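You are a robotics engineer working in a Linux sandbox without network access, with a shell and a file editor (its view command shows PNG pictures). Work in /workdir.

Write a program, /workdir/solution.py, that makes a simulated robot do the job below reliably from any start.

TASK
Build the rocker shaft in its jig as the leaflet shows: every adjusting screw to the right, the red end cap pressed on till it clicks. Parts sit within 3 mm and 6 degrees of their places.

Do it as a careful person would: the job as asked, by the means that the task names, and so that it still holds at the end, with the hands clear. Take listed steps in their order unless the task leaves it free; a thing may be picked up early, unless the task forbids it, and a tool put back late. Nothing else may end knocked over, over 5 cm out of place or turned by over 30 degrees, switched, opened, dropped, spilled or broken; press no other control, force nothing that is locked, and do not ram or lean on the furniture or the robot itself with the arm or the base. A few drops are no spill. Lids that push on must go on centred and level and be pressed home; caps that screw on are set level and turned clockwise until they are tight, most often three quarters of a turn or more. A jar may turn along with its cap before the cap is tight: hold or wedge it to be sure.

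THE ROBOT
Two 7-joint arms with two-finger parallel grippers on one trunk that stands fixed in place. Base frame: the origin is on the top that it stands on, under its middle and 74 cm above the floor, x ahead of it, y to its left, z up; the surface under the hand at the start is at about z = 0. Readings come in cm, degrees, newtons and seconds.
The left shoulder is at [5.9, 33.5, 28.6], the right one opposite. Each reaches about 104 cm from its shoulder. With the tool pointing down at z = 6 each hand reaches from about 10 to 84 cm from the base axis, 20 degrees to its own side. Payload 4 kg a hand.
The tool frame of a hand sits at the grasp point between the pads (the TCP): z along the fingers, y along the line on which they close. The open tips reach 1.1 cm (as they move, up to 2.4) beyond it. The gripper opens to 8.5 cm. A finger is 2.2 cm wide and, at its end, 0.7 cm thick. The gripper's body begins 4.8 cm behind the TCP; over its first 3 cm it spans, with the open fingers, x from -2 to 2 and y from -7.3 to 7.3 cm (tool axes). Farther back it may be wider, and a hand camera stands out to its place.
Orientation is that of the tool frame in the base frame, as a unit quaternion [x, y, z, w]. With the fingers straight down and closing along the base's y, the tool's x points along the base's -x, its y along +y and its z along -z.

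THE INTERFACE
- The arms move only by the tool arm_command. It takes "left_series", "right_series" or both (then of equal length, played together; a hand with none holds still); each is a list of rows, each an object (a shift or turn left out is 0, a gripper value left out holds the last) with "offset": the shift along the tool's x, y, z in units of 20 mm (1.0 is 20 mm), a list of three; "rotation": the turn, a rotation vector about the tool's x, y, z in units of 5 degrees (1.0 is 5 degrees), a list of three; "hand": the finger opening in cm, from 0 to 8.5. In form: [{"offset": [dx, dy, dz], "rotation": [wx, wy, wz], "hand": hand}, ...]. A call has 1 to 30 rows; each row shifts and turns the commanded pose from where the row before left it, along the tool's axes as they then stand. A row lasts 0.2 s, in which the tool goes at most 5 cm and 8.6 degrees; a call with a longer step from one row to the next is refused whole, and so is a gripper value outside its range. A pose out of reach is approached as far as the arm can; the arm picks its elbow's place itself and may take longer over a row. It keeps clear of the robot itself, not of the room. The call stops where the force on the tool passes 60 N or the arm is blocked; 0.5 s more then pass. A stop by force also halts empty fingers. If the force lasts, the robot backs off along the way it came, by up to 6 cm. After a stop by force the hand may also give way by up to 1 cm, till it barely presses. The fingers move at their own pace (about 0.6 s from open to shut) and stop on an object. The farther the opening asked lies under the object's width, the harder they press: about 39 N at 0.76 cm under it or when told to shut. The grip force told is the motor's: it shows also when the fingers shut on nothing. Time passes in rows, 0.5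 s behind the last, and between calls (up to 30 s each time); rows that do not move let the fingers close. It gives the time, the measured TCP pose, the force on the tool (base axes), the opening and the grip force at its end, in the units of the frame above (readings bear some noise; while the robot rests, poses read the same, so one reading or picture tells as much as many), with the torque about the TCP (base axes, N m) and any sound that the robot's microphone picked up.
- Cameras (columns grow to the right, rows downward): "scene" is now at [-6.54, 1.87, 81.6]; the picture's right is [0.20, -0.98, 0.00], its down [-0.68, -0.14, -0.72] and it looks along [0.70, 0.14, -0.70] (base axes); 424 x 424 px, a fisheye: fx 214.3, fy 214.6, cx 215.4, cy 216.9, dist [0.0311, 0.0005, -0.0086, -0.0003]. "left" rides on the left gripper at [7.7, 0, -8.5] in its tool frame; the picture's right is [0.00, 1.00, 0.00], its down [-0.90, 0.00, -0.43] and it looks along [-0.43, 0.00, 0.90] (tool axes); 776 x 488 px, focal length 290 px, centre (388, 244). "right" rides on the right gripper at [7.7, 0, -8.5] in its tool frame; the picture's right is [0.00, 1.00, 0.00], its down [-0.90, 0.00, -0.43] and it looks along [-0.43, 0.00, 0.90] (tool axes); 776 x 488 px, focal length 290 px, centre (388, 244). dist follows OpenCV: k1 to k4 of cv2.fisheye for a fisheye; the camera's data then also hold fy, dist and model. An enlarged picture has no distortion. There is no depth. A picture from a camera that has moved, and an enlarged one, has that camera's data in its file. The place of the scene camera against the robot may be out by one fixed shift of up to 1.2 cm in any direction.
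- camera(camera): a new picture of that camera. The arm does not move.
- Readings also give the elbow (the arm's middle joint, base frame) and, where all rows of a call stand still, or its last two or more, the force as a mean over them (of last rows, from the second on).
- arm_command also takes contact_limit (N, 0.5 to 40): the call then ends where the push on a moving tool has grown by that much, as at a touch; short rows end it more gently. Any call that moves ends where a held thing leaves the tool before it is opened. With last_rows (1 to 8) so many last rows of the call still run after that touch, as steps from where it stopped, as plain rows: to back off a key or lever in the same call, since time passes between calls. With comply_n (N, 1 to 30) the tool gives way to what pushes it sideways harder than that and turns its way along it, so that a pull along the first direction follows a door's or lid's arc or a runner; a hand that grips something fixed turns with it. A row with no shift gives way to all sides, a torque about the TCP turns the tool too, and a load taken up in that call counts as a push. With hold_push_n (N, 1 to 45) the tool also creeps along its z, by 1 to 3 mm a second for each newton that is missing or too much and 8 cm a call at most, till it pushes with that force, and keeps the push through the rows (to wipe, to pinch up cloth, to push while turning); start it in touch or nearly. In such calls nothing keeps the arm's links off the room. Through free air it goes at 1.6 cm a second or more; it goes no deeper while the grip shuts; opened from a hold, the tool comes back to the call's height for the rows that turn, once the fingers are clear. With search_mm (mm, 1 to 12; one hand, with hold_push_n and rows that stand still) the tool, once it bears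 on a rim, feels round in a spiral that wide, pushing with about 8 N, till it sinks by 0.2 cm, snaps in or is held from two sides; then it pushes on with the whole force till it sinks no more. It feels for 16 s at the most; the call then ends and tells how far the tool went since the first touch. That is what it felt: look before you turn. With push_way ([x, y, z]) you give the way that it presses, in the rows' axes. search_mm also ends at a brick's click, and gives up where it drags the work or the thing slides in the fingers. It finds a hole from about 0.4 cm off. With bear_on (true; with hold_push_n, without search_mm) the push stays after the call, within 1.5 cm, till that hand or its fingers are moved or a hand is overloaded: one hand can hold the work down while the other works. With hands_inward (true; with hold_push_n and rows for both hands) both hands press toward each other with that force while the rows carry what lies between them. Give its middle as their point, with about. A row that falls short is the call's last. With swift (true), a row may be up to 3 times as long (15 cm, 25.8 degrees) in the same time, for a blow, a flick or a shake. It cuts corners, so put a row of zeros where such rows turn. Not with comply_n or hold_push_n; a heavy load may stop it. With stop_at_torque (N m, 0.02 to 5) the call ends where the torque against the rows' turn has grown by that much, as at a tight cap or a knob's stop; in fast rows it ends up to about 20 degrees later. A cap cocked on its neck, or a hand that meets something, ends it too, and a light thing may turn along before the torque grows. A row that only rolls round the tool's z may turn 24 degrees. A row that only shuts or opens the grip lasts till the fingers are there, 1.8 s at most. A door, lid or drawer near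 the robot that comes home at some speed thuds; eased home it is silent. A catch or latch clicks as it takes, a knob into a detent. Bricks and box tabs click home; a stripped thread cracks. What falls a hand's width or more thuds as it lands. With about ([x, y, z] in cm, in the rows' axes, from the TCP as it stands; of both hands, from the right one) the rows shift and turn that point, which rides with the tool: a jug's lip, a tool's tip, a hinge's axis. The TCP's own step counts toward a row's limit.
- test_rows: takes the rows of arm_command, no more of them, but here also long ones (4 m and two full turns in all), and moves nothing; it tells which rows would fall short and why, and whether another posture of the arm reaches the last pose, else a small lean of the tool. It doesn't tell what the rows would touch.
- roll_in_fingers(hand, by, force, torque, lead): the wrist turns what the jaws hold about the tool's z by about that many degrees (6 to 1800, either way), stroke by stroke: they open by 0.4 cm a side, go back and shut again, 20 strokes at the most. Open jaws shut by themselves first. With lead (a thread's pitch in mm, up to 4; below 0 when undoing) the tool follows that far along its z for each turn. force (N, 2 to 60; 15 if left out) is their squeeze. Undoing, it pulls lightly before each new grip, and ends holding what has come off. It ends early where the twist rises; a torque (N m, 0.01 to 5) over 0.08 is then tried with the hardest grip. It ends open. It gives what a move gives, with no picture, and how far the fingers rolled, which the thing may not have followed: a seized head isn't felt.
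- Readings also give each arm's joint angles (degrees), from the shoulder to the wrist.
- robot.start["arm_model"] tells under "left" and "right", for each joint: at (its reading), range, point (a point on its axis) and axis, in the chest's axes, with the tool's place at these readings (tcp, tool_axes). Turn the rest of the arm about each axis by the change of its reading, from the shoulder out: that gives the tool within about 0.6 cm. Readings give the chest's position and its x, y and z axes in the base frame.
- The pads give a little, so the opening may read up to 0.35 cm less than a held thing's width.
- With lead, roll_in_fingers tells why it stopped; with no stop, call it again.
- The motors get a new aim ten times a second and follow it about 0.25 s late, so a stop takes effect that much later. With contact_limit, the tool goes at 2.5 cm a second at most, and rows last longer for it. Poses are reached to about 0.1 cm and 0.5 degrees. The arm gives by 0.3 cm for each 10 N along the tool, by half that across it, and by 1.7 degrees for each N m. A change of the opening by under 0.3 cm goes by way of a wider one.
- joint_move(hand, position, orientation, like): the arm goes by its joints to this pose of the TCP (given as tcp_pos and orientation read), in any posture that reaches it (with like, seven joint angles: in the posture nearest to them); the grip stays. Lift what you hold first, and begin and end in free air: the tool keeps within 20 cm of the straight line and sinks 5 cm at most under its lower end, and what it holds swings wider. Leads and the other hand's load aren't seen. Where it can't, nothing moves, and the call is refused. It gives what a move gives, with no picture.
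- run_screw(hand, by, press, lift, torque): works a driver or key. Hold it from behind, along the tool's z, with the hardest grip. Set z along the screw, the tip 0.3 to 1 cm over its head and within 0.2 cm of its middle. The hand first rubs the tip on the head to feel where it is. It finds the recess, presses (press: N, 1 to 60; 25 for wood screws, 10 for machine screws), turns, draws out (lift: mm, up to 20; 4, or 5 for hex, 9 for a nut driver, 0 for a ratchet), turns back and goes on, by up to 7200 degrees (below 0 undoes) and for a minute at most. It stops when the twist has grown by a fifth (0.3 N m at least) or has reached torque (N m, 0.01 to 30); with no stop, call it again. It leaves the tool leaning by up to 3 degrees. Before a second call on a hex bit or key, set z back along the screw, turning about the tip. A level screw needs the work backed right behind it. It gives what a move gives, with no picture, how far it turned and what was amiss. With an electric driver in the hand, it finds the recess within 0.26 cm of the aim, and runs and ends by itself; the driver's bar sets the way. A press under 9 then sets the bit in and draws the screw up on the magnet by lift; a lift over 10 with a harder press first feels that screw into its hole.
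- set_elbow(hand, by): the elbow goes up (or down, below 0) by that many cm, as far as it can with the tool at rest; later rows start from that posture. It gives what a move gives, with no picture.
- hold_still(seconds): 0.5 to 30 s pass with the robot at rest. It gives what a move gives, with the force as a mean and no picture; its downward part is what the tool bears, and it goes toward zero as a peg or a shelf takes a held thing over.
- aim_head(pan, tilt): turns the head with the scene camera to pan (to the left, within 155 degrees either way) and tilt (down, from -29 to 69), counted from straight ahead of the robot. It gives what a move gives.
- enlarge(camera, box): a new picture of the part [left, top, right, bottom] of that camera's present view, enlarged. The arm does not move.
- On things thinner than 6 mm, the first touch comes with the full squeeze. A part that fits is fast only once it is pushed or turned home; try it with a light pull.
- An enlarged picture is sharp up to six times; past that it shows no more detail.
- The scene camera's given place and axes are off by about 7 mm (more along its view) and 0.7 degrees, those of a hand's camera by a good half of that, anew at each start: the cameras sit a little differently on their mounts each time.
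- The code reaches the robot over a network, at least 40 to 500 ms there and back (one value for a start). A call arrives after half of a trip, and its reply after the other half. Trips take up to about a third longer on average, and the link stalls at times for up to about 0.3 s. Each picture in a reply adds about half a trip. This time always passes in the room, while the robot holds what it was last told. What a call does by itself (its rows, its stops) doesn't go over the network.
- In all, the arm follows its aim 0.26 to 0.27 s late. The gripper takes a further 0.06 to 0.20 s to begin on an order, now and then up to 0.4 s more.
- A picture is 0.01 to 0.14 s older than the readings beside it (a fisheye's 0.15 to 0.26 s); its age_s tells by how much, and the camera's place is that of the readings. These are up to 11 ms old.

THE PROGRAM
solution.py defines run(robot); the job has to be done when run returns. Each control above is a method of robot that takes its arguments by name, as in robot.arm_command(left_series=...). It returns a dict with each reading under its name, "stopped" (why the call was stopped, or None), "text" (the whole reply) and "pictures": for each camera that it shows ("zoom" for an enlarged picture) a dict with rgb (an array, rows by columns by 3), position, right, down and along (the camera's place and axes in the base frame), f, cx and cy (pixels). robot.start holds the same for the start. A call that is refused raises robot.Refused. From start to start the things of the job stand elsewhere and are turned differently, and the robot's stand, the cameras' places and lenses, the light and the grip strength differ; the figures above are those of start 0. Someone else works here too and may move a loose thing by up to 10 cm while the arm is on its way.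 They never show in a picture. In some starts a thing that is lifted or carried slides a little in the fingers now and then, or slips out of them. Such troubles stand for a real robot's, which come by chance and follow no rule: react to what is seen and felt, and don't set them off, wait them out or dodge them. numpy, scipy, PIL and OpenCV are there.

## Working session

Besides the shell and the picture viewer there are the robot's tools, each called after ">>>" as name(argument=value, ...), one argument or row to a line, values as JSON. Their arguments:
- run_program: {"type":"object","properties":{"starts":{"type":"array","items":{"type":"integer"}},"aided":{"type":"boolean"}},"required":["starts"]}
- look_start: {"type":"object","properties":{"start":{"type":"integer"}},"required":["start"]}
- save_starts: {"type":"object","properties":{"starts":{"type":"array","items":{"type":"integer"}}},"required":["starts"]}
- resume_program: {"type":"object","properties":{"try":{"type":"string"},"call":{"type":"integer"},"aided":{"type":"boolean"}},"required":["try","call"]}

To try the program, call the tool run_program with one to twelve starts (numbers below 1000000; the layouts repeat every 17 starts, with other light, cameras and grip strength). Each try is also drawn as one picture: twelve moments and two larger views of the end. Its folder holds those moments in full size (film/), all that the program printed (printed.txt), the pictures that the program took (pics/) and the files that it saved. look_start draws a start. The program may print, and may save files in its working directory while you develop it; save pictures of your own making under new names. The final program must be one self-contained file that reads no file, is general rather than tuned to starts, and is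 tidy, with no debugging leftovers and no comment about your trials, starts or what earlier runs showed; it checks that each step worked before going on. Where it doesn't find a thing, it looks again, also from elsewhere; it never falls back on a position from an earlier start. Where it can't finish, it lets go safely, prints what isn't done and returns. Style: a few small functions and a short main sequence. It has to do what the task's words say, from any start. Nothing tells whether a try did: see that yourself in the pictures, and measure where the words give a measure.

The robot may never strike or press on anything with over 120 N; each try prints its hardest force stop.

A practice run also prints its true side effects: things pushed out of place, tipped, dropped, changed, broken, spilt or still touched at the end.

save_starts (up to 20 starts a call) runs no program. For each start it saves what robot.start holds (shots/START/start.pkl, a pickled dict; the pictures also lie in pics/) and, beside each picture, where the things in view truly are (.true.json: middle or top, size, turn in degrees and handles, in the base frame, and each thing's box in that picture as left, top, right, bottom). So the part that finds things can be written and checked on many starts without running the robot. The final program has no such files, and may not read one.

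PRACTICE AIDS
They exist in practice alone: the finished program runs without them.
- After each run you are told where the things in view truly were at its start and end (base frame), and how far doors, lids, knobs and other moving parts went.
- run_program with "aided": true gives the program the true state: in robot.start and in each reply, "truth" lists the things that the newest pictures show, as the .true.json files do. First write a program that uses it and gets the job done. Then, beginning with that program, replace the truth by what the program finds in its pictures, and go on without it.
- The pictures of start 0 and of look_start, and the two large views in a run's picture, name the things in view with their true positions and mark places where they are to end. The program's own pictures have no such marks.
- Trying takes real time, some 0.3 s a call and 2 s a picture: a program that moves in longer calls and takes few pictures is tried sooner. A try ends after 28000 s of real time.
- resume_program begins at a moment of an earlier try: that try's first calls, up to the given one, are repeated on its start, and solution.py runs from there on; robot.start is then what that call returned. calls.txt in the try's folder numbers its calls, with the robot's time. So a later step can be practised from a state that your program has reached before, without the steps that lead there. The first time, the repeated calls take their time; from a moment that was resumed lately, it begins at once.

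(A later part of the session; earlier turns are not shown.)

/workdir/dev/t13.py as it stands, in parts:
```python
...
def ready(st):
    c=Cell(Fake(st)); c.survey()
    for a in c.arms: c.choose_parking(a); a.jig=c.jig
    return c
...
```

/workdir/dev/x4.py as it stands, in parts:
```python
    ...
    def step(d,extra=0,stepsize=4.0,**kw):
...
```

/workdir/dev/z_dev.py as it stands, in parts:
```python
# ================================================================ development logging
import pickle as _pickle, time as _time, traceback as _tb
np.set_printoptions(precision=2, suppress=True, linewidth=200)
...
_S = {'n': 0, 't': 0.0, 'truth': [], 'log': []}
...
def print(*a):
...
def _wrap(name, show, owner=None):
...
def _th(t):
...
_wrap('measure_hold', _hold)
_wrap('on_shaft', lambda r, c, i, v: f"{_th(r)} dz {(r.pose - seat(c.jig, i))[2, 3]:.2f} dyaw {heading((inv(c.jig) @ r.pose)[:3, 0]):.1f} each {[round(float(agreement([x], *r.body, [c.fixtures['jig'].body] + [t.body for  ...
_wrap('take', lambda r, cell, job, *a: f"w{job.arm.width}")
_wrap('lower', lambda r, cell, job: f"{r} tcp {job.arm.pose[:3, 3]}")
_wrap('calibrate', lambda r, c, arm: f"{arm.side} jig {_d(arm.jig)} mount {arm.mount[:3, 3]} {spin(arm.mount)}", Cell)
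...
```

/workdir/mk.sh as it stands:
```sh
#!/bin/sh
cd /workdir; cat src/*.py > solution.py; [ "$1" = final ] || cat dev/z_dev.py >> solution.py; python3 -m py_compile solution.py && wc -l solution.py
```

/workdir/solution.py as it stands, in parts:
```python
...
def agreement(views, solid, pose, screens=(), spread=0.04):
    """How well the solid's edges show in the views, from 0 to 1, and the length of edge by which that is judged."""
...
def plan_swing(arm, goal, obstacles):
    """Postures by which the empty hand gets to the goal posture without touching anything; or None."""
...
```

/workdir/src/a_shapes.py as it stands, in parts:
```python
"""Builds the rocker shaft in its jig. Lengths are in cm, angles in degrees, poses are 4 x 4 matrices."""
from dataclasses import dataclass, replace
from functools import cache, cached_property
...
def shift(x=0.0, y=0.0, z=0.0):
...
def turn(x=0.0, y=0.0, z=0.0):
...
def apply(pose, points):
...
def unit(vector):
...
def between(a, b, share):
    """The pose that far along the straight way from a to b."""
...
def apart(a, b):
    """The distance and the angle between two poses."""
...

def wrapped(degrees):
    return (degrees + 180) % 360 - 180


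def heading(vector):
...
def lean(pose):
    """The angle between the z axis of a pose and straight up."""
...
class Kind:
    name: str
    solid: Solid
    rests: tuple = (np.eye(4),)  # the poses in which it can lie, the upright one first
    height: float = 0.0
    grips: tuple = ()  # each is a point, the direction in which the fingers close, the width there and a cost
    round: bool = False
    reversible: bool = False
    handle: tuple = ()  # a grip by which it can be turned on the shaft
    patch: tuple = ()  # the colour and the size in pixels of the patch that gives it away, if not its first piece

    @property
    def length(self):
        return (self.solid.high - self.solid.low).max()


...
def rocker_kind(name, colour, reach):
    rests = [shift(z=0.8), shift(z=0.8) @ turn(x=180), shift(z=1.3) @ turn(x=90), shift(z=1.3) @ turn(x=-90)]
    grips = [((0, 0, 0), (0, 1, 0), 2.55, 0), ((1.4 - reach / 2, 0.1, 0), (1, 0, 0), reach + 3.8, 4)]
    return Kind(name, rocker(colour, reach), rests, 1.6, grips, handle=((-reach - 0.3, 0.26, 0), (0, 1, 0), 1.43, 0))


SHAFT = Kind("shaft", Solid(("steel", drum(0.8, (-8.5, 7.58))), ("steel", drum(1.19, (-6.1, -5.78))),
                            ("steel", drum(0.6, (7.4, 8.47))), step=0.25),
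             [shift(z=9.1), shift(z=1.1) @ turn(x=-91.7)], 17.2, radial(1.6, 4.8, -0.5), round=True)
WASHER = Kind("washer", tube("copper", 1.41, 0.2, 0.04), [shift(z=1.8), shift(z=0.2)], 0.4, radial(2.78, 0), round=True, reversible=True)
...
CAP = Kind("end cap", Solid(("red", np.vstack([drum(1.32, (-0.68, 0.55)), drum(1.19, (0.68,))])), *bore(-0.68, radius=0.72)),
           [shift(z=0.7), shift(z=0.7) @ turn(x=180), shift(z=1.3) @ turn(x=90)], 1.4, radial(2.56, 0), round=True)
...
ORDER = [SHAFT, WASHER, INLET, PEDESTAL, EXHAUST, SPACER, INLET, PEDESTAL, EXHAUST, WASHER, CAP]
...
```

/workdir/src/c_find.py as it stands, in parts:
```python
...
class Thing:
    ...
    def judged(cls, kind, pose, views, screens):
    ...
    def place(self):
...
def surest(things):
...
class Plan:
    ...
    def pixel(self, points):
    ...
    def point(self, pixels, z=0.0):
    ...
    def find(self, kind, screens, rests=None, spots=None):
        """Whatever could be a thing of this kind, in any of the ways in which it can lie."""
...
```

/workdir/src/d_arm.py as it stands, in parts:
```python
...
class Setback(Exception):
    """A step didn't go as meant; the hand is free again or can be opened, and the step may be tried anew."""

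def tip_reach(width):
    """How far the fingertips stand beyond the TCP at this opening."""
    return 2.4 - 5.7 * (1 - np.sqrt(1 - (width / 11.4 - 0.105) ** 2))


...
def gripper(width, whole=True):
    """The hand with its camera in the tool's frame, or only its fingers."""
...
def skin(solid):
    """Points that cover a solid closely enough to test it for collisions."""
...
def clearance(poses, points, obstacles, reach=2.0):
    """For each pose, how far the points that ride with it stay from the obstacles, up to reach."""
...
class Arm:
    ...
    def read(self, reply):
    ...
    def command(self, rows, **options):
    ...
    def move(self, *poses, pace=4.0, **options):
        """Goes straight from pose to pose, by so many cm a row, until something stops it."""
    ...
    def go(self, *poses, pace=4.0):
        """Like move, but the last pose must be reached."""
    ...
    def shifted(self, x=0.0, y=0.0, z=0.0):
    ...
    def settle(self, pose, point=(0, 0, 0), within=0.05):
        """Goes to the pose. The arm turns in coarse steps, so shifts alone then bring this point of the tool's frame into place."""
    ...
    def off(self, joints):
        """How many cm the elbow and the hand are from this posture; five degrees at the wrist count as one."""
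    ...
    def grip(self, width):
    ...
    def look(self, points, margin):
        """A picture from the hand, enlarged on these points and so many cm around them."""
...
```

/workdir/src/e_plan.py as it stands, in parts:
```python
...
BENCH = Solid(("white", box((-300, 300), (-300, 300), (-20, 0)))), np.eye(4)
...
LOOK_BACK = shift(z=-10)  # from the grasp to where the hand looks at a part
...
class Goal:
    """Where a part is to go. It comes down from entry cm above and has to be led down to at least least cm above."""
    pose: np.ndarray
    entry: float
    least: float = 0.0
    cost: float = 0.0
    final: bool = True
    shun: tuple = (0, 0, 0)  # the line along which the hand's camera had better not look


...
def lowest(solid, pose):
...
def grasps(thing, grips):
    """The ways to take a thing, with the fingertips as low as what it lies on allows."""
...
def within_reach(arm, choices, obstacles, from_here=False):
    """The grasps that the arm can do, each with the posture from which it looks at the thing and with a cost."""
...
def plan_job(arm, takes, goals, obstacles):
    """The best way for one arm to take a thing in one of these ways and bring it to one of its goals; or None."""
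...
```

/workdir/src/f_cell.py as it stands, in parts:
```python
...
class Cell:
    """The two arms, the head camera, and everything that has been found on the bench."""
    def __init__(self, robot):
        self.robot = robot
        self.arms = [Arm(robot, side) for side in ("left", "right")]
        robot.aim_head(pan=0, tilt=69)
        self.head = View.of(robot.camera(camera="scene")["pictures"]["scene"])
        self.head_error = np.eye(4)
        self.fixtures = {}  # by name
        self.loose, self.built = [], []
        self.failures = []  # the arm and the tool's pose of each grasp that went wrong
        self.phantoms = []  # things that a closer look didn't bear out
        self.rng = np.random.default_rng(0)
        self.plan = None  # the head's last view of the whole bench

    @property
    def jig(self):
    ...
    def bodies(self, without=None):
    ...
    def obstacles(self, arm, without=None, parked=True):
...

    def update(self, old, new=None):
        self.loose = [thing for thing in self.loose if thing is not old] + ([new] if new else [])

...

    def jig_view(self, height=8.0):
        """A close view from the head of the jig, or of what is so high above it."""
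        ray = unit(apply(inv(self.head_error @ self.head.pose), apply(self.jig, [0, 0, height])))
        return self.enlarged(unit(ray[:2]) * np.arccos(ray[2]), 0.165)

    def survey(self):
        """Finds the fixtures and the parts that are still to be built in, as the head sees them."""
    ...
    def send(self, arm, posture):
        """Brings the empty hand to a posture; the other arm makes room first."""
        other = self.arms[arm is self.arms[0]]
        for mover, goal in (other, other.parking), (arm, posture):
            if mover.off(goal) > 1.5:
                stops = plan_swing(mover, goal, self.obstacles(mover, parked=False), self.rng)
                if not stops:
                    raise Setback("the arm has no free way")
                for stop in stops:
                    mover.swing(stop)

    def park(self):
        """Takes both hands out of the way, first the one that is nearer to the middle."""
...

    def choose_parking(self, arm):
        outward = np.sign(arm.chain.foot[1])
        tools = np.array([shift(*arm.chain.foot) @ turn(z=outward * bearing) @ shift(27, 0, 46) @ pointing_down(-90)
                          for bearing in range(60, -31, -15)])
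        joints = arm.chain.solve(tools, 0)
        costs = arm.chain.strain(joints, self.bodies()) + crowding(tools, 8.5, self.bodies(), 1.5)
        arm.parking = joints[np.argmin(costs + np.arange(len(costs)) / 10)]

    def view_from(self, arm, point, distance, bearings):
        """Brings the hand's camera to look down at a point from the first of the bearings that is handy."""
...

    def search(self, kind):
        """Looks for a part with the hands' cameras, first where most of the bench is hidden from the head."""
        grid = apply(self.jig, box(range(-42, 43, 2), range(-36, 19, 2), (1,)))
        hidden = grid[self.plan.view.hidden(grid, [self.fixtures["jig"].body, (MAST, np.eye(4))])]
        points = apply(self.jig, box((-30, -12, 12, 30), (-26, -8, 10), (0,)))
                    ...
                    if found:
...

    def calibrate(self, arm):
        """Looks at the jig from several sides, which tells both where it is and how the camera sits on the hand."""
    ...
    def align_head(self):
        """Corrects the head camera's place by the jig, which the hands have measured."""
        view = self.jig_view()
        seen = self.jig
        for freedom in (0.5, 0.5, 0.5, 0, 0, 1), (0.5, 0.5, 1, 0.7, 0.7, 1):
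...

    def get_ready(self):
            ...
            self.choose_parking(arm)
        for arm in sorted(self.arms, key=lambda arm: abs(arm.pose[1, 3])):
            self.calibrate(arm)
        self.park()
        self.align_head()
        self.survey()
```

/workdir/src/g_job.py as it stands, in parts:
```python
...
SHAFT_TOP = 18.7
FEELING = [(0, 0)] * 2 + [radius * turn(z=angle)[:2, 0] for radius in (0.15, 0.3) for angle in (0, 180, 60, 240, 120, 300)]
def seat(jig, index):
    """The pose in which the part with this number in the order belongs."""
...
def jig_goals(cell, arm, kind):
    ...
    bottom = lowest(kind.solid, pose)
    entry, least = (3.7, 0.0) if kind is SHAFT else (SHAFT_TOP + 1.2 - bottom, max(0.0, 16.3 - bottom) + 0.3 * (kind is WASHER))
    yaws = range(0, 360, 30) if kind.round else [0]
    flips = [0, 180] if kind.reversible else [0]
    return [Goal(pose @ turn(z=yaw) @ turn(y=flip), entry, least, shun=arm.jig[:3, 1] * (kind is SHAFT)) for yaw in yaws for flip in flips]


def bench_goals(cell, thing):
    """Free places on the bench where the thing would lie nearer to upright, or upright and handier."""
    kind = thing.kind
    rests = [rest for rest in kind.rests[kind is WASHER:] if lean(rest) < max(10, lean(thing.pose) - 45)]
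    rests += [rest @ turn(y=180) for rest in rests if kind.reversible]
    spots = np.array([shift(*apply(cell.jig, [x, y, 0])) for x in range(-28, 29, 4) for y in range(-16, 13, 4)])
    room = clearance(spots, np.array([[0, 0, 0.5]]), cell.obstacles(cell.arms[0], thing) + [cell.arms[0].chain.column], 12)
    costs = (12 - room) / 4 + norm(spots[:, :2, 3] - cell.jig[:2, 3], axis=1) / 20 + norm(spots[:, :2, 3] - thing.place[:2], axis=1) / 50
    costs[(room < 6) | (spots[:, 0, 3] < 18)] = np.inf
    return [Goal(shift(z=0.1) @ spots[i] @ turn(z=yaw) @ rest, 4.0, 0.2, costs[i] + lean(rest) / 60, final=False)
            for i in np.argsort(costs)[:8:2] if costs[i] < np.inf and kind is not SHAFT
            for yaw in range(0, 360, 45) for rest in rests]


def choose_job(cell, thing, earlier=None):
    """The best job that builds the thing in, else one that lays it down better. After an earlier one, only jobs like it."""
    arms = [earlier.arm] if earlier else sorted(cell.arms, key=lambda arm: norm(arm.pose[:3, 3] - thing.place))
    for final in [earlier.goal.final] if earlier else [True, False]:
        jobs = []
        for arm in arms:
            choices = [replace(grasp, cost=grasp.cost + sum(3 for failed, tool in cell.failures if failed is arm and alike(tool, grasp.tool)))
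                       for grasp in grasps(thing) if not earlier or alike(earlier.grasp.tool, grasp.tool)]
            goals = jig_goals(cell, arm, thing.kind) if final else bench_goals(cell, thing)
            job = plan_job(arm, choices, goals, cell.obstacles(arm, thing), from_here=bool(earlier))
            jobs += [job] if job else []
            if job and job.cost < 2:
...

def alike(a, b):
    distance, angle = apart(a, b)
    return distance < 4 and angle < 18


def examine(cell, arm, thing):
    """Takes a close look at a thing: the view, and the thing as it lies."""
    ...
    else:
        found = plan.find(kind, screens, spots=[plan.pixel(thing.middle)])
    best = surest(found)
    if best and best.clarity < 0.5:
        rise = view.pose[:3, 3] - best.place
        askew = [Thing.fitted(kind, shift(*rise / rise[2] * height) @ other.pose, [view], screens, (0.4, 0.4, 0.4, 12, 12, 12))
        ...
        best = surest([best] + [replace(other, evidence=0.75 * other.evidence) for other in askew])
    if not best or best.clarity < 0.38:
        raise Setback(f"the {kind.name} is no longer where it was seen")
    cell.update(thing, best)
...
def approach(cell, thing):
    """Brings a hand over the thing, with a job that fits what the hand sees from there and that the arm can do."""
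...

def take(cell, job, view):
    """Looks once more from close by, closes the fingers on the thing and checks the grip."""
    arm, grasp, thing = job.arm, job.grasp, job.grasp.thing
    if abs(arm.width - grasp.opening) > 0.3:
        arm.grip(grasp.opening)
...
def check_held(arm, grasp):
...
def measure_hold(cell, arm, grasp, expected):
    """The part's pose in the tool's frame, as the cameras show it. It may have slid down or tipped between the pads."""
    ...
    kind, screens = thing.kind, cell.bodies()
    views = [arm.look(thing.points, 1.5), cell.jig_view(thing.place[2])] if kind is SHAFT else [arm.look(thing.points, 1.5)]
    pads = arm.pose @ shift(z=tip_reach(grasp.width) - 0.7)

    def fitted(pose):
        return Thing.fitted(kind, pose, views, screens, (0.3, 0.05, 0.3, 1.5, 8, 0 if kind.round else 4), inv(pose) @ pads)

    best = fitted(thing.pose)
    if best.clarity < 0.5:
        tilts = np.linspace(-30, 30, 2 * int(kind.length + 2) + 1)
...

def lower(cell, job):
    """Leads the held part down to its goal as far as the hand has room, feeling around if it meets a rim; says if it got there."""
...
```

```bash
cd /workdir && cat > /workdir/dev/sub.py <<'EOF'
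def sub(p,*pairs):
    p='/workdir/'+p; s=open(p).read()
    for a,b in pairs:
        assert s.count(a)==1,(p,a,s.count(a))
        s=s.replace(a,b)
    open(p,'w').write(s)
def block(p,start,end,new):
    p='/workdir/'+p; s=open(p).read(); i=s.index(start); j=s.index(end,i+1) if end else len(s)
    open(p,'w').write(s[:i]+new+s[j:])
EOF
cd dev && python3 - <<'EOF'
from sub import *
sub('src/a_shapes.py',('handle: tuple = ()  # a grip by which it can be turned on the shaft','handles: tuple = ()  # the grips by which it is turned on the shaft'),
('handle=((-reach - 0.3, 0.26, 0), (0, 1, 0), 1.43, 0))','handles=[((-reach - 0.3, 0.26, 0), (0, 1, 0), 1.43, 0)])'))
sub('src/f_cell.py',
('''    def jig_view(self, height=8.0):
        """A close view from the head of the jig, or of what is so high above it."""
        ray = unit(apply(inv(self.head_error @ self.head.pose), apply(self.jig, [0, 0, height])))
''','''    def head_view(self, point):
        """A close view from the head of what is at this point."""
        ray = unit(apply(inv(self.head_error @ self.head.pose), point))
'''),
('''        view = self.jig_view()
''','''        view = self.head_view(apply(self.jig, [0, 0, 8]))
'''),
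('''        self.rng = np.random.default_rng(0)
        self.plan = None  # the head's last view of the whole bench
''','''        self.unchecked = False  # whether a part was carried since the last look at the shaft
        self.plan = None  # the head's last view of the whole bench
        self.rng = np.random.default_rng(0)
        for arm in self.arms:
            self.choose_parking(arm, [-30])
'''),
('''    def choose_parking(self, arm):
''','''    def choose_parking(self, arm, bearings=range(60, -31, -15)):
'''),
('''                          for bearing in range(60, -31, -15)])''','''                          for bearing in bearings])'''),
('''    def search(self, kind):''','''    def jig_views(self, arm=None):
        """Views of the shaft from the head and from a hand: this one where it stands, else one that is brought there."""
        foot, middle, top = apply(self.jig, [(0, 0, 4), (0, 0, 10), (0, 0, 19)])
        views = [self.head_view(middle)]
        arm = arm or next((arm for arm in self.arms if self.view_from(arm, middle, 30, heading(self.jig[:3, 1]) + np.array([0, 30, -30]))), None)
        return views + ([arm.look([foot, top], 5)] if arm else [])

    def search(self, kind):'''),
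('''        for arm in sorted(self.arms, key=lambda arm: abs(arm.pose[1, 3])):
            self.calibrate(arm)
''','''        for arm in sorted(self.arms, key=lambda arm: abs(arm.pose[1, 3])):
            if arm.jig is None:
                self.calibrate(arm)
'''),
)
block('src/g_job.py','def bench_goals','def choose_job','''def bench_goals(cell, thing):
    """Free places on the bench where the thing would lie nearer to upright, or else handier."""
    kind = thing.kind
    rests = [rest for rest in kind.rests[kind in (WASHER, SHAFT):] if lean(rest) < max(10, lean(thing.pose) - 45)]
    rests += [rest @ turn(y=180) for rest in rests if kind.reversible]
    lies = [turn(z=yaw) @ rest for yaw in range(0, 360, 45) for rest in rests]
    if 45 < lean(thing.pose) < 135:
        lying = shift(z=-lowest(*thing.body)) @ shift(*-thing.place[:2]) @ thing.pose
        lies += [turn(z=yaw - heading(lying[:3, 2])) @ lying for yaw in (180, 155, 205)]
    spots = np.array([shift(*apply(cell.jig, [x, y, 0])) for x in range(-28, 29, 4) for y in range(-16, 13, 4)])
    room = clearance(spots, np.array([[0, 0, 0.5]]), cell.obstacles(cell.arms[0], thing) + [cell.arms[0].chain.column], 12)
    costs = (12 - room) / 4 + norm(spots[:, :2, 3] - cell.jig[:2, 3], axis=1) / 20 + norm(spots[:, :2, 3] - thing.place[:2], axis=1) / 50
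    costs[(room < 6) | (spots[:, 0, 3] < 18)] = np.inf
    goals = [Goal(shift(z=0.1) @ spots[i] @ lie, 4.0, 0.2, costs[i] + lean(lie) / 60 + 4 * (abs(lean(lie) - lean(thing.pose)) < 10), final=False)
             for i in np.argsort(costs)[:8:2] if costs[i] < np.inf for lie in lies]
    return [goal for goal in goals if clearance(goal.pose[None], skin(kind.solid), cell.bodies(thing)) > 1]


''')
sub('src/g_job.py',
('''for grasp in grasps(thing) if''','''for grasp in grasps(thing, thing.kind.grips) if'''),
('''            job = plan_job(arm, choices, goals, cell.obstacles(arm, thing), from_here=bool(earlier))
''','''            obstacles = cell.obstacles(arm, thing)
            job = plan_job(arm, within_reach(arm, choices, obstacles, from_here=bool(earlier)), goals, obstacles)
'''),
('''        found = plan.find(kind, screens, spots=[plan.pixel(thing.middle)])
''','''        found = plan.find(kind, screens, spots=[plan.pixel(thing.middle)])
        as_seen = Thing.fitted(kind, thing.pose, [view], screens)
        found.append(replace(as_seen, evidence=0.7 * as_seen.evidence))
'''),
('''    if not best or best.clarity < 0.38:
''','''    if best.clarity < 0.38:
        cell.phantoms.append(thing)
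'''),
('    if best and best.clarity < 0.5:','    if best.clarity < 0.5:'),
('''def take(cell, job, view):''','''def take(cell, arm, grasp, view):'''),
('''    arm, grasp, thing = job.arm, job.grasp, job.grasp.thing
''','''    thing = grasp.thing
'''),
('''cell.jig_view(thing.place[2])]''','''cell.head_view(thing.place)]'''),
('''    def fitted(pose):
        return Thing.fitted(kind, pose, views, screens, (0.3, 0.05, 0.3, 1.5, 8, 0 if kind.round else 4), inv(pose) @ pads)

    best = fitted(thing.pose)
''','''    def fitted(pose, slide=0.3, tip=8):
        return Thing.fitted(kind, pose, views, screens, (0.3, 0.05, slide, 1.5, tip, 0 if kind.round else 4), inv(pose) @ pads)

    firm, loose = fitted(thing.pose, 0.04, 0.7), fitted(thing.pose)
    best = loose if loose.clarity > firm.clarity + 0.015 else firm
'''),
)
block('src/g_job.py','def lower(',None,'''def least_height(cell, arm, grasp, home, start):
    """How far above its home pose the hand has to stay, coming down from start cm above it."""
    heights = np.arange(0, start + 0.1, 0.1)
    room = clearance(np.array([shift(z=height) @ home for height in heights]), skin(gripper(round(grasp.width + 0.5, 1))),
                     [*cell.obstacles(arm, grasp.thing), BENCH])
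    return heights[room < 0.1].max(initial=-0.2) + 0.1


def lower(cell, job):
    """Leads the held part down to its goal as far as the hand has room, feeling around if it meets a rim."""
    arm, grasp, goal = job.arm, job.grasp, job.goal
    kind, hold = grasp.thing.kind, grasp.hold
    for aside in FEELING:
        hold = measure_hold(cell, arm, grasp, hold)
        home = shift(*aside) @ goal.pose @ inv(hold)
        stop = least_height(cell, arm, grasp, home, goal.entry)
        if stop > goal.least + 0.6 or lean(home) < 120:
            break
        foot = apply(hold @ inv(goal.pose), [*goal.pose[:2, 3], lowest(kind.solid, goal.pose)])
        arm.settle(shift(z=goal.entry - 0.9) @ home, foot)
        touched = arm.move(arm.shifted(z=-1), pace=0.12, contact_limit=5 if kind is SHAFT else 9)["stopped"]
        pressing = kind is CAP and goal.final
        if not touched and not pressing:
            arm.move(arm.shifted(z=home[2, 3] + stop - arm.pose[2, 3]), pace=0.4, contact_limit=12)
        check_held(arm, grasp)
        if arm.pose[2, 3] - home[2, 3] < max(stop + 0.3, goal.caught):
            if pressing:
                press(cell, arm)
            return
        arm.go(arm.shifted(z=home[2, 3] + goal.entry - arm.pose[2, 3]), pace=0.7)
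    cell.failures.append((arm, grasp.tool))
    raise Setback(f"the {kind.name} wouldn't go on")


def press(cell, arm):
    """Presses the cap straight down and listens for its click."""
    cell.clicked |= "snap" in arm.move(arm.shifted(z=-1.2), pace=0.15, contact_limit=30)["text"]


def let_go(arm, height):
    """Opens the fingers a little, lets the part settle and draws the hand straight up to this height."""
    arm.command([{"hand": float(min(8.5, arm.width + 0.55))}, {}, {}, {}])
    arm.move(arm.shifted(z=max(1, height - arm.pose[2, 3])), pace=2.5)


def carry(cell, job):
    """Brings the held part to its goal and lets it go there; if that fails, puts it back where it lay."""
    arm = job.arm
    cell.unchecked = job.goal.final
    try:
        arm.go(arm.shifted(z=3), pace=1)
        arm.go(*job.way, pace=3)
        lower(cell, job)
    except Setback:
        check_held(arm, job.grasp)
        passed = np.argmin([apart(arm.pose, pose)[0] for pose in job.way])
        arm.go(*job.way[passed::-1], pace=3)
        arm.move(job.grasp.tool, pace=0.5, contact_limit=6)
        raise
    let_go(arm, job.way[-1][2, 3] + 4)


def put_on(cell, kind):
    """Brings a part of this kind into the jig, laying it down on the way if it needs a new grip. Returns the arm."""
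    things = [thing for thing in cell.loose if thing.kind is kind] or cell.search(kind)
    thing = min(things, key=lambda thing: norm(thing.place - cell.jig[:3, 3]))
    for _ in range(4):
        job, view = approach(cell, thing)
        take(cell, job.arm, job.grasp, view)
        carry(cell, job)
        if job.goal.final:
            return job.arm
        thing = Thing(kind, job.goal.pose)
        cell.update(None, thing)
    raise Setback(f"the {kind.name} can't be laid handily")


# ---------------------------------------------------------------- checking and correcting

def on_shaft(cell, index, views):
    """The part with this number where these views show it, at its seat or above it; or None."""
    kind, pose = ORDER[index], seat(cell.jig, index)
    screens = [cell.fixtures["jig"].body] + [thing.body for k, thing in enumerate(cell.built) if k != index]
    top = 2 if kind is SHAFT else 0.1 if index < len(cell.built) - 1 else SHAFT_TOP + 0.3 - lowest(kind.solid, pose)
    poses = [shift(z=height) @ pose for height in np.arange(0, top, 0.15)]
    poses += [pose @ turn(z=yaw) for yaw in range(-60, 61, 4) if kind.handles]
    best = surest(Thing.judged(kind, other, views, screens) for other in poses)
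    part = Thing.fitted(kind, best.pose, views, screens, (0.04, 0.04, 0.15, 0.5, 0.5, 0 if kind.round else 4))
    return part if part.clarity > (0.52 if kind.round else 0.42) else None


def sits(cell, index, part):
    miss = inv(seat(cell.jig, index)) @ part.pose
    return miss[2, 3] < (0.45 if part.kind is not CAP or cell.clicked else 0.2) and (not part.kind.handles or abs(heading(miss[:3, 0])) < 3.5)


def set_right(cell, index, part):
    """Takes a part that is on the shaft but turned or too high, and leads it toward its place. Returns the arm."""
    pose, options = seat(cell.jig, index), []
    height = max(0.0, part.place[2] - pose[2, 3])
    cell.built[index:index + 1] = [part] if index < len(cell.built) else []
    for arm in cell.arms:
        for grasp, posture, cost in within_reach(arm, grasps(part, part.kind.handles or part.kind.grips), cell.obstacles(arm, part)):
            stop = least_height(cell, arm, grasp, pose @ inv(grasp.hold), height)
            options += [(cost + stop + 3 * cell.failed(arm, grasp.tool), arm, grasp, posture, stop)] if stop <= height else []
    if not options:
        raise Setback(f"no arm gets at the {part.kind.name} on the shaft")
    _, arm, grasp, posture, stop = min(options, key=lambda option: option[0])
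    arm.grip(grasp.opening)
    cell.send(arm, posture)
    take(cell, arm, grasp, arm.look(part.points, 7))
    if part.kind is CAP:
        press(cell, arm)
    else:
        way = [between(part.pose, shift(z=max(stop, 0)) @ pose, share) @ inv(grasp.hold) for share in (0.25, 0.5, 0.75, 1)]
        arm.move(*way, pace=0.3, contact_limit=12)
    arm.grip(grasp.opening)
    arm.go(arm.pose @ LOOK_BACK, pace=2.5)
    return arm


def build_in(cell):
    """Brings the next part to its place in the jig and makes sure that it sits there."""
    index = len(cell.built)
    kind, part = ORDER[index], None
    if cell.unchecked:
        part = on_shaft(cell, index, cell.jig_views())
        cell.unchecked = bool(part)
    part = part or on_shaft(cell, index, cell.jig_views(put_on(cell, kind)))
    if part and not sits(cell, index, part):
        part = on_shaft(cell, index, cell.jig_views(set_right(cell, index, part)))
    if not part or not sits(cell, index, part):
        raise Setback(f"the {kind.name} doesn't sit in its place")
    cell.built.append(part)
    cell.unchecked = False


def check_rockers(cell):
    """Looks whether a rocker has been turned since it was built in, and if so turns it back."""
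    views = cell.jig_views()
    for index, kind in enumerate(ORDER):
        part = kind.handles and on_shaft(cell, index, views)
        if part and not sits(cell, index, part):
            set_right(cell, index, part)
            raise Setback(f"the {kind.name} had turned")


# ---------------------------------------------------------------- the job

def free_hands(cell):
    for arm in cell.arms:
        if arm.off(arm.parking) > 1.5:
            let_go(arm, 26)
    cell.park()


def insist(cell, step, tries):
    """Does a step. After a setback it frees the hands, looks over the bench and begins the step anew."""
    for attempt in range(tries):
        try:
            if attempt:
                free_hands(cell)
                if step is not free_hands:
                    cell.survey()
            step(cell)
            return True
        except (Setback, cell.robot.Refused) as setback:
            print(f"Setback: {setback}.")
    return False


def run(robot):
    cell = Cell(robot)
    done = (insist(cell, Cell.get_ready, 4) and all(insist(cell, build_in, 12) for _ in ORDER)
            and insist(cell, check_rockers, 5))
    insist(cell, free_hands, 3)
    missing = ", ".join(kind.name for kind in ORDER[len(cell.built):])
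    print("The rocker shaft is built." if done else f"Not done: {'still to go in: ' + missing if missing else 'a rocker is askew'}.")
''')
sub('src/g_job.py',
('''    entry, least = (3.7, 0.0) if kind is SHAFT else (SHAFT_TOP + 1.2 - bottom, max(0.0, 16.3 - bottom) + 0.3 * (kind is WASHER))
''','''    heights = SHAFT_TOP + 1.2 - bottom, max(0.0, 16.3 - bottom) + 0.3 * (kind is WASHER), max(0.6, 17.4 - bottom)
    heights = (3.7, 0.0, 1.2) if kind is SHAFT else heights
'''),
('''turn(y=flip), entry, least, shun''','''turn(y=flip), *heights, shun'''),
('''4.0, 0.2, costs[i]''','''4.0, 0.2, 4.0, costs[i]'''),
('''cost=grasp.cost + sum(3 for failed, tool in cell.failures if failed is arm and alike(tool, grasp.tool)))''','''cost=grasp.cost + 3 * cell.failed(arm, grasp.tool))'''),
('''def alike(a, b):
    distance, angle = apart(a, b)
    return distance < 4 and angle < 18


''',''),
)
sub('src/a_shapes.py',('''def wrapped(''','''def alike(a, b):
    distance, angle = apart(a, b)
    return distance < 4 and angle < 18


def wrapped('''))
sub('src/e_plan.py',('''    """Where a part is to go. It comes down from entry cm above and has to be led down to at least least cm above."""
    pose: np.ndarray
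    entry: float
    least: float = 0.0
''','''    """Where a part is to go, with three heights above that pose."""
    pose: np.ndarray
    entry: float  # from where it comes straight down
    least: float  # down to where the hand should be able to lead it
    caught: float  # below where it can be let go
'''))
sub('src/f_cell.py',
('''        self.plan = None  #''','''        self.clicked = False  # whether the cap was heard to click
        self.plan = None  #'''),
('''    def update(self, old''','''    def failed(self, arm, tool):
        return sum(other is arm and alike(tool, pose) for other, pose in self.failures)

    def update(self, old'''))
EOF
cd /workdir; ./mk.sh; cd dev; sed -i 's/cell.jig_view/cell.head_view/' *.py; python3 e1.py '017*' - 
```

```text
1574 solution.py
0 017_start0 325 inlet r w2.55 lean1 d[-0.12 -0.11  0.14] tilt 0.8/1 yaw -90/-90.0 c0.62 0.3s
```

```bash
cd /workdir/dev && python3 - <<'EOF'
from sub import *
sub('src/a_shapes.py',('from dataclasses import','from contextlib import suppress\nfrom dataclasses import'))
sub('src/d_arm.py',('''def tip_reach(''','''class Failure(Exception):
    """The job can't be finished."""


def tip_reach('''))
sub('src/f_cell.py',
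('''        self.unchecked = False  # whether a part was carried since the last look at the shaft
''','''        self.pending = None  # a part that may be on the shaft but hasn't passed its check
'''),
('''                stops = plan_swing(mover, goal, self.obstacles(mover, parked=False), self.rng)
''','''                obstacles = self.obstacles(mover, parked=False) + ([self.pending.body] if self.pending else [])
                stops = plan_swing(mover, goal, obstacles, self.rng)
'''))
sub('src/g_job.py',
('''    cell.unchecked = job.goal.final
''','''    cell.pending = Thing(job.grasp.thing.kind, job.goal.pose) if job.goal.final else None
'''),
('job.way[passed::-1]','job.way[max(passed - 1, 0)::-1]'),
('''    cell.built[index:index + 1] = [part] if index < len(cell.built) else []
''','''    cell.pending = part
'''),
)
block('src/g_job.py','def build_in',None,'''def build_in(cell):
    """Brings the next part to its place in the jig and makes sure that it sits there."""
    index = len(cell.built)
    kind = ORDER[index]
    if cell.pending:
        views = cell.jig_views()
        if index and agreement(views, *cell.built[0].body, cell.bodies(cell.built[0]))[0] < 0.3:
            raise Failure("the shaft has come out of the jig")
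        cell.pending = on_shaft(cell, index, views)
    part = cell.pending or on_shaft(cell, index, cell.jig_views(put_on(cell, kind)))
    if part and not sits(cell, index, part):
        part = on_shaft(cell, index, cell.jig_views(set_right(cell, index, part)))
    if not part or not sits(cell, index, part):
        raise Setback(f"the {kind.name} doesn't sit in its place")
    cell.built.append(part)
    cell.pending = None


def check_rockers(cell):
    """Looks whether a rocker has been turned since it was built in, and if so turns it back."""
    views = cell.jig_views()
    for index, kind in enumerate(ORDER):
        part = kind.handles and on_shaft(cell, index, views)
        if part and not sits(cell, index, part):
            cell.built[index] = part
            set_right(cell, index, part)
            raise Setback(f"the {kind.name} had turned")


# ---------------------------------------------------------------- the job

def free_hands(cell):
    for arm in cell.arms:
        if arm.off(arm.parking) > 1.5:
            let_go(arm, 26)
    cell.park()


def insist(cell, step, tries):
    """Does a step. After a setback it frees the hands, looks over the bench and begins the step anew."""
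    trouble = None
    for _ in range(tries):
        try:
            if trouble:
                free_hands(cell)
                cell.survey()
            return step(cell)
        except (Setback, cell.robot.Refused) as setback:
            trouble = setback
            print(f"Setback: {setback}.")
    raise Failure(trouble)


def run(robot):
    cell = Cell(robot)
    try:
        insist(cell, Cell.get_ready, 4)
        for _ in ORDER:
            insist(cell, build_in, 12)
        insist(cell, check_rockers, 5)
        print("The rocker shaft is built.")
    except Failure as failure:
        print(f"Not done: {failure}. Not built in: {', '.join(kind.name for kind in ORDER[len(cell.built):]) or 'nothing'}.")
    with suppress(Failure):
        insist(cell, free_hands, 3)
''')
sub('dev/z_dev.py',
("lambda r, cell, job, *a: f\"w{job.arm.width}\"","lambda r, cell, arm, *a: f\"w{arm.width}\""),
("""_wrap('on_shaft', lambda r, c, i, v: f"{_th(r)} dz""","""_wrap('set_right', lambda r, c, i, p: f"{r.side}")
_wrap('agreement', lambda r, v, s, *a: f"shaft {r[0]:.2f} {r[1]:.1f}" if _sys._getframe(2).f_code.co_name == 'build_in' else '')
_judged = Thing.fitted.__func__
Thing.fitted = classmethod(lambda cls, *a, **k: _S.__setitem__('fit', _judged(cls, *a, **k)) or _S['fit'])
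_wrap('on_shaft', lambda ok, c, i, v: (r := _S['fit']) and f"{'YES' if ok else 'NO'} {_th(r)} dz"""),
("import pickle as _pickle,","import sys as _sys, pickle as _pickle,"),
("""_wrap('lower', lambda r, cell, job: f"{r} tcp""","""_wrap('lower', lambda r, cell, job: f"tcp"""),
)
EOF
cd /workdir; ./mk.sh; python3 -c "
import solution" && cd dev && sed -i 's/c=Cell(Fake(st)); c.survey()/c=Cell(Fake(st)); c.survey()/' t13.py && cat t16.py
```

```text
1592 solution.py
from t15 import *
import t as T
c=true_cell(17); c.park()
sh=[t for t in c.loose if t.kind is SHAFT][0]; c.update(sh)
inl=[t for t in c.loose if t.kind is INLET and t.place[0]>30][0]; c.update(inl)
for x,y,yaw in [(41.5,19.5,35),(41.5,19.5,-145),(40,20,0),(40,20,180),(18,12,90),(18,12,-90),(42,-3,100),(42,-3,-80),(20,-8,30),(20,-8,210)]:
    t=Thing(SHAFT,shift(x,y)@turn(z=yaw-90)@SHAFT.rests[1]); c.loose.append(t); t0=time.time()
    j=choose_job(c,t); print(x,y,yaw,len(grasps(t)),jd(j) if j else None,round(time.time()-t0,1)); c.update(t)
```

>>> run_program(
  starts=[0,4,35,36],
  aided=true,
)

```text
start 0: the program ran to its end; ended at 713 s after 379 calls; force stops 0; side effects: none; picture: runs/018_start0/film.png
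truly, at the start (base frame, cm): rocker shaft middle [49.6, 12.1, 9.1], turned -109.0 degrees; thrust washer middle [36.8, -16.6, 1.8], turned -107.0 degrees; inlet rocker middle [20.8, 23.2, 0.8], turned -66.0 degrees; rocker pedestal middle [34.6, 28.9, 1.0], turned -77.0 degrees; exhaust rocker middle [23.4, -17.8, 0.8], turned -171.0 degrees; spacer tube middle [51.5, 21.0, 1.1], turned -46.0 degrees; inlet rocker middle [38.6, 19.3, 0.8], turned -9.0 degrees; rocker pedestal middle [15.1, 2.6, 1.0], turned -104.0 degrees; exhaust rocker middle [12.3, -22.7, 0.8], turned -101.0 degrees; thrust washer middle [35.2, -21.9, 1.8], turned -107.0 degrees; end cap middle [30.1, -8.8, 0.7], turned -115.0 degrees; shaft holder middle [49.6, 12.1, 1.5], turned -109.0 degrees; leaflet middle [55.4, -19.6, 13.3], turned -89.0 degrees; washer holder middle [36.0, -19.3, 1.1], turned -107.0 degrees
truly, at the end (base frame, cm): rocker shaft middle [31.0, 4.0, 10.1], turned -121.0 degrees; thrust washer middle [31.0, 4.0, 4.5], turned -92.0 degrees; inlet rocker middle [31.0, 4.5, 12.9], turned -90.0 degrees; rocker pedestal middle [31.8, 4.0, 14.7], turned -90.0 degrees; exhaust rocker middle [30.9, 4.3, 9.1], turned -91.0 degrees; spacer tube middle [31.0, 4.0, 11.0], turned -46.0 degrees; inlet rocker middle [30.9, 4.5, 5.5], turned -91.0 degrees; rocker pedestal middle [31.8, 4.0, 7.3], turned -91.0 degrees; exhaust rocker middle [30.9, 4.3, 16.5], turned -90.0 degrees; thrust washer middle [31.0, 4.0, 17.5], turned -106.0 degrees; end cap middle [31.0, 4.0, 18.5], turned -118.0 degrees
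Setback: the inlet rocker slipped out.
The rocker shaft is built.

start 4: the program ran to its end; ended at 874 s after 447 calls; force stops 0; side effects: none; picture: runs/018_start4/film.png
truly, at the start (base frame, cm): rocker shaft middle [35.9, -0.8, 9.1], turned -54.0 degrees; thrust washer middle [38.4, -15.4, 1.8], turned -44.0 degrees; inlet rocker middle [3.3, 12.4, 0.8], turned 28.0 degrees; rocker pedestal middle [-6.4, -11.6, 1.0], turned -177.0 degrees; exhaust rocker middle [17.5, -28.0, 0.8], turned -47.0 degrees; inlet rocker middle [1.0, -19.2, 0.8], turned -5.0 degrees; rocker pedestal middle [32.5, -34.3, 1.0], turned -61.0 degrees; exhaust rocker middle [32.0, -49.6, 0.8], turned 1.0 degrees; thrust washer middle [42.5, -19.2, 1.8], turned -44.0 degrees; end cap middle [44.6, -27.5, 0.7], turned 171.0 degrees; leaflet middle [65.8, -13.6, 13.3], turned -31.0 degrees; shaft holder middle [35.9, -0.8, 1.5], turned -54.0 degrees; washer holder middle [40.5, -17.3, 1.1], turned -44.0 degrees
truly, at the end (base frame, cm): rocker shaft middle [26.2, -17.7, 10.1], turned -34.0 degrees; thrust washer middle [26.1, -17.7, 4.5], turned 1.0 degrees; inlet rocker middle [3.3, 12.4, 0.8], turned 28.0 degrees; rocker pedestal middle [-6.4, -11.6, 1.0], turned -177.0 degrees; exhaust rocker middle [17.5, -28.0, 0.8], turned -47.0 degrees; spacer tube middle [9.6, -15.0, 1.1], turned -173.0 degrees; inlet rocker middle [25.7, -17.4, 5.5], turned -37.0 degrees; rocker pedestal middle [32.5, -34.3, 1.0], turned -61.0 degrees; exhaust rocker middle [32.0, -49.6, 0.8], turned 1.0 degrees; thrust washer middle [42.4, -19.2, 1.8], turned -44.0 degrees; end cap middle [44.6, -27.5, 0.7], turned 171.0 degrees
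Setback: the inlet rocker doesn't sit in its place.
Setback: the inlet rocker doesn't sit in its place.
Setback: the inlet rocker doesn't sit in its place.
Setback: the inlet rocker doesn't sit in its place.
Setback: the inlet rocker doesn't sit in its place.
Setback: the inlet rocker doesn't sit in its place.
Setback: the inlet rocker doesn't sit in its place.
Setback: the inlet rocker doesn't sit in its place.
Setback: the inlet rocker doesn't sit in its place.
Setback: the inlet rocker doesn't sit in its place.
Setback: the inlet rocker doesn't sit in its place.
Setback: the inlet rocker doesn't sit in its place.
 its place. Not built in: inlet rocker, pedestal, exhaust rocker, spacer, inlet rocker, pedestal, exhaust rocker, washer, end cap.

start 35: the program ran to its end; ended at 750 s after 446 calls; force stops 0; side effects: none; picture: runs/018_start35/film.png
truly, at the start (base frame, cm): rocker shaft middle [43.7, 11.2, 9.1], turned -85.0 degrees; thrust washer middle [41.2, -24.9, 1.8], turned -77.0 degrees; inlet rocker middle [17.5, 27.5, 0.8], turned 70.0 degrees; rocker pedestal middle [31.5, 32.3, 1.0], turned -161.0 degrees; exhaust rocker middle [21.9, -27.1, 0.8], turned 83.0 degrees; inlet rocker middle [31.9, 15.4, 0.8], turned 140.0 degrees; rocker pedestal middle [34.3, -34.6, 1.0], turned -84.0 degrees; exhaust rocker middle [22.9, -36.5, 0.8], turned 43.0 degrees; thrust washer middle [42.4, -30.4, 1.8], turned -77.0 degrees; end cap middle [45.0, -13.2, 0.7], turned -107.0 degrees; leaflet middle [61.7, -26.7, 13.3], turned -99.0 degrees; shaft holder middle [43.7, 11.2, 1.5], turned -85.0 degrees; washer holder middle [41.8, -27.6, 1.1], turned -77.0 degrees
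truly, at the end (base frame, cm): rocker shaft middle [31.0, -6.0, 10.1], turned -90.0 degrees; thrust washer middle [31.0, -6.0, 4.5], turned -76.0 degrees; inlet rocker middle [30.9, -5.4, 12.9], turned -90.0 degrees; rocker pedestal middle [31.8, -5.9, 14.7], turned -90.0 degrees; exhaust rocker middle [30.9, -5.7, 9.1], turned -91.0 degrees; spacer tube middle [31.0, -6.0, 11.0], turned -77.0 degrees; inlet rocker middle [30.9, -5.5, 5.5], turned -88.0 degrees; rocker pedestal middle [31.8, -6.0, 7.3], turned -89.0 degrees; exhaust rocker middle [30.9, -5.7, 16.5], turned -90.0 degrees; thrust washer middle [31.0, -6.0, 17.5], turned -77.0 degrees; end cap middle [31.0, -6.0, 18.5], turned -107.0 degrees
Setback: the inlet rocker slipped out.
Setback: the exhaust rocker slipped out.
Setback: the exhaust rocker has moved.
Setback: the exhaust rocker slipped out.
The rocker shaft is built.

start 36: the program ran to its end; ended at 2031 s after 1203 calls; force stops 0; side effects: none; picture: runs/018_start36/film.png
truly, at the start (base frame, cm): rocker shaft middle [40.5, 16.7, 9.1], turned -105.0 degrees; thrust washer middle [38.2, -10.3, 1.8], turned -61.0 degrees; inlet rocker middle [37.7, 39.7, 0.8], turned -175.0 degrees; rocker pedestal middle [53.1, 20.3, 1.0], turned 28.0 degrees; exhaust rocker middle [3.2, -10.2, 0.8], turned -150.0 degrees; spacer tube middle [29.9, -8.6, 1.1], turned 60.0 degrees; inlet rocker middle [34.9, 27.6, 0.8], turned -168.0 degrees; rocker pedestal middle [40.0, -22.7, 1.0], turned 118.0 degrees; exhaust rocker middle [11.2, -18.7, 0.8], turned -23.0 degrees; thrust washer middle [40.9, -15.2, 1.8], turned -61.0 degrees; end cap middle [29.4, -14.8, 0.7], turned 165.0 degrees; washer holder middle [39.6, -12.8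, 1.1], turned -61.0 degrees; shaft holder middle [40.5, 16.7, 1.5], turned -105.0 degrees; leaflet middle [61.7, -28.3, 13.3], turned -100.0 degrees
truly, at the end (base frame, cm): rocker shaft middle [31.0, 4.0, 10.1], turned -122.0 degrees; thrust washer middle [31.0, 4.0, 4.5], turned -61.0 degrees; inlet rocker middle [37.7, 39.7, 0.8], turned -175.0 degrees; rocker pedestal middle [47.4, 27.0, 1.0], turned 32.0 degrees; exhaust rocker middle [3.2, -10.2, 0.8], turned -150.0 degrees; spacer tube middle [29.9, -8.6, 1.1], turned 60.0 degrees; inlet rocker middle [30.9, 4.5, 5.5], turned -90.0 degrees; rocker pedestal middle [31.8, 4.0, 7.3], turned -90.0 degrees; exhaust rocker middle [19.0, -12.2, 1.3], turned 65.0 degrees; thrust washer middle [40.9, -15.2, 1.8], turned -61.0 degrees; end cap middle [29.4, -14.8, 0.7], turned 165.0 degrees
Setback: the inlet rocker slipped out.
Setback: the inlet rocker lies out of reach.
Setback: the inlet rocker lies out of reach.
Setback: the pedestal slipped out.
Setback: the exhaust rocker slipped out.
Setback: the exhaust rocker can't be laid handily.
Setback: the exhaust rocker slipped out.
Setback: the exhaust rocker can't be laid handily.
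Setback: the exhaust rocker can't be laid handily.
Setback: the exhaust rocker can't be laid handily.
Setback: the exhaust rocker slipped out.
Setback: the exhaust rocker can't be laid handily.
Setback: the exhaust rocker can't be laid handily.
Setback: the exhaust rocker can't be laid handily.
Setback: the exhaust rocker can't be laid handily.
Setback: the exhaust rocker can't be laid handily.
haust rocker can't be laid handily. Not built in: exhaust rocker, spacer, inlet rocker, pedestal, exhaust rocker, washer, end cap.
```

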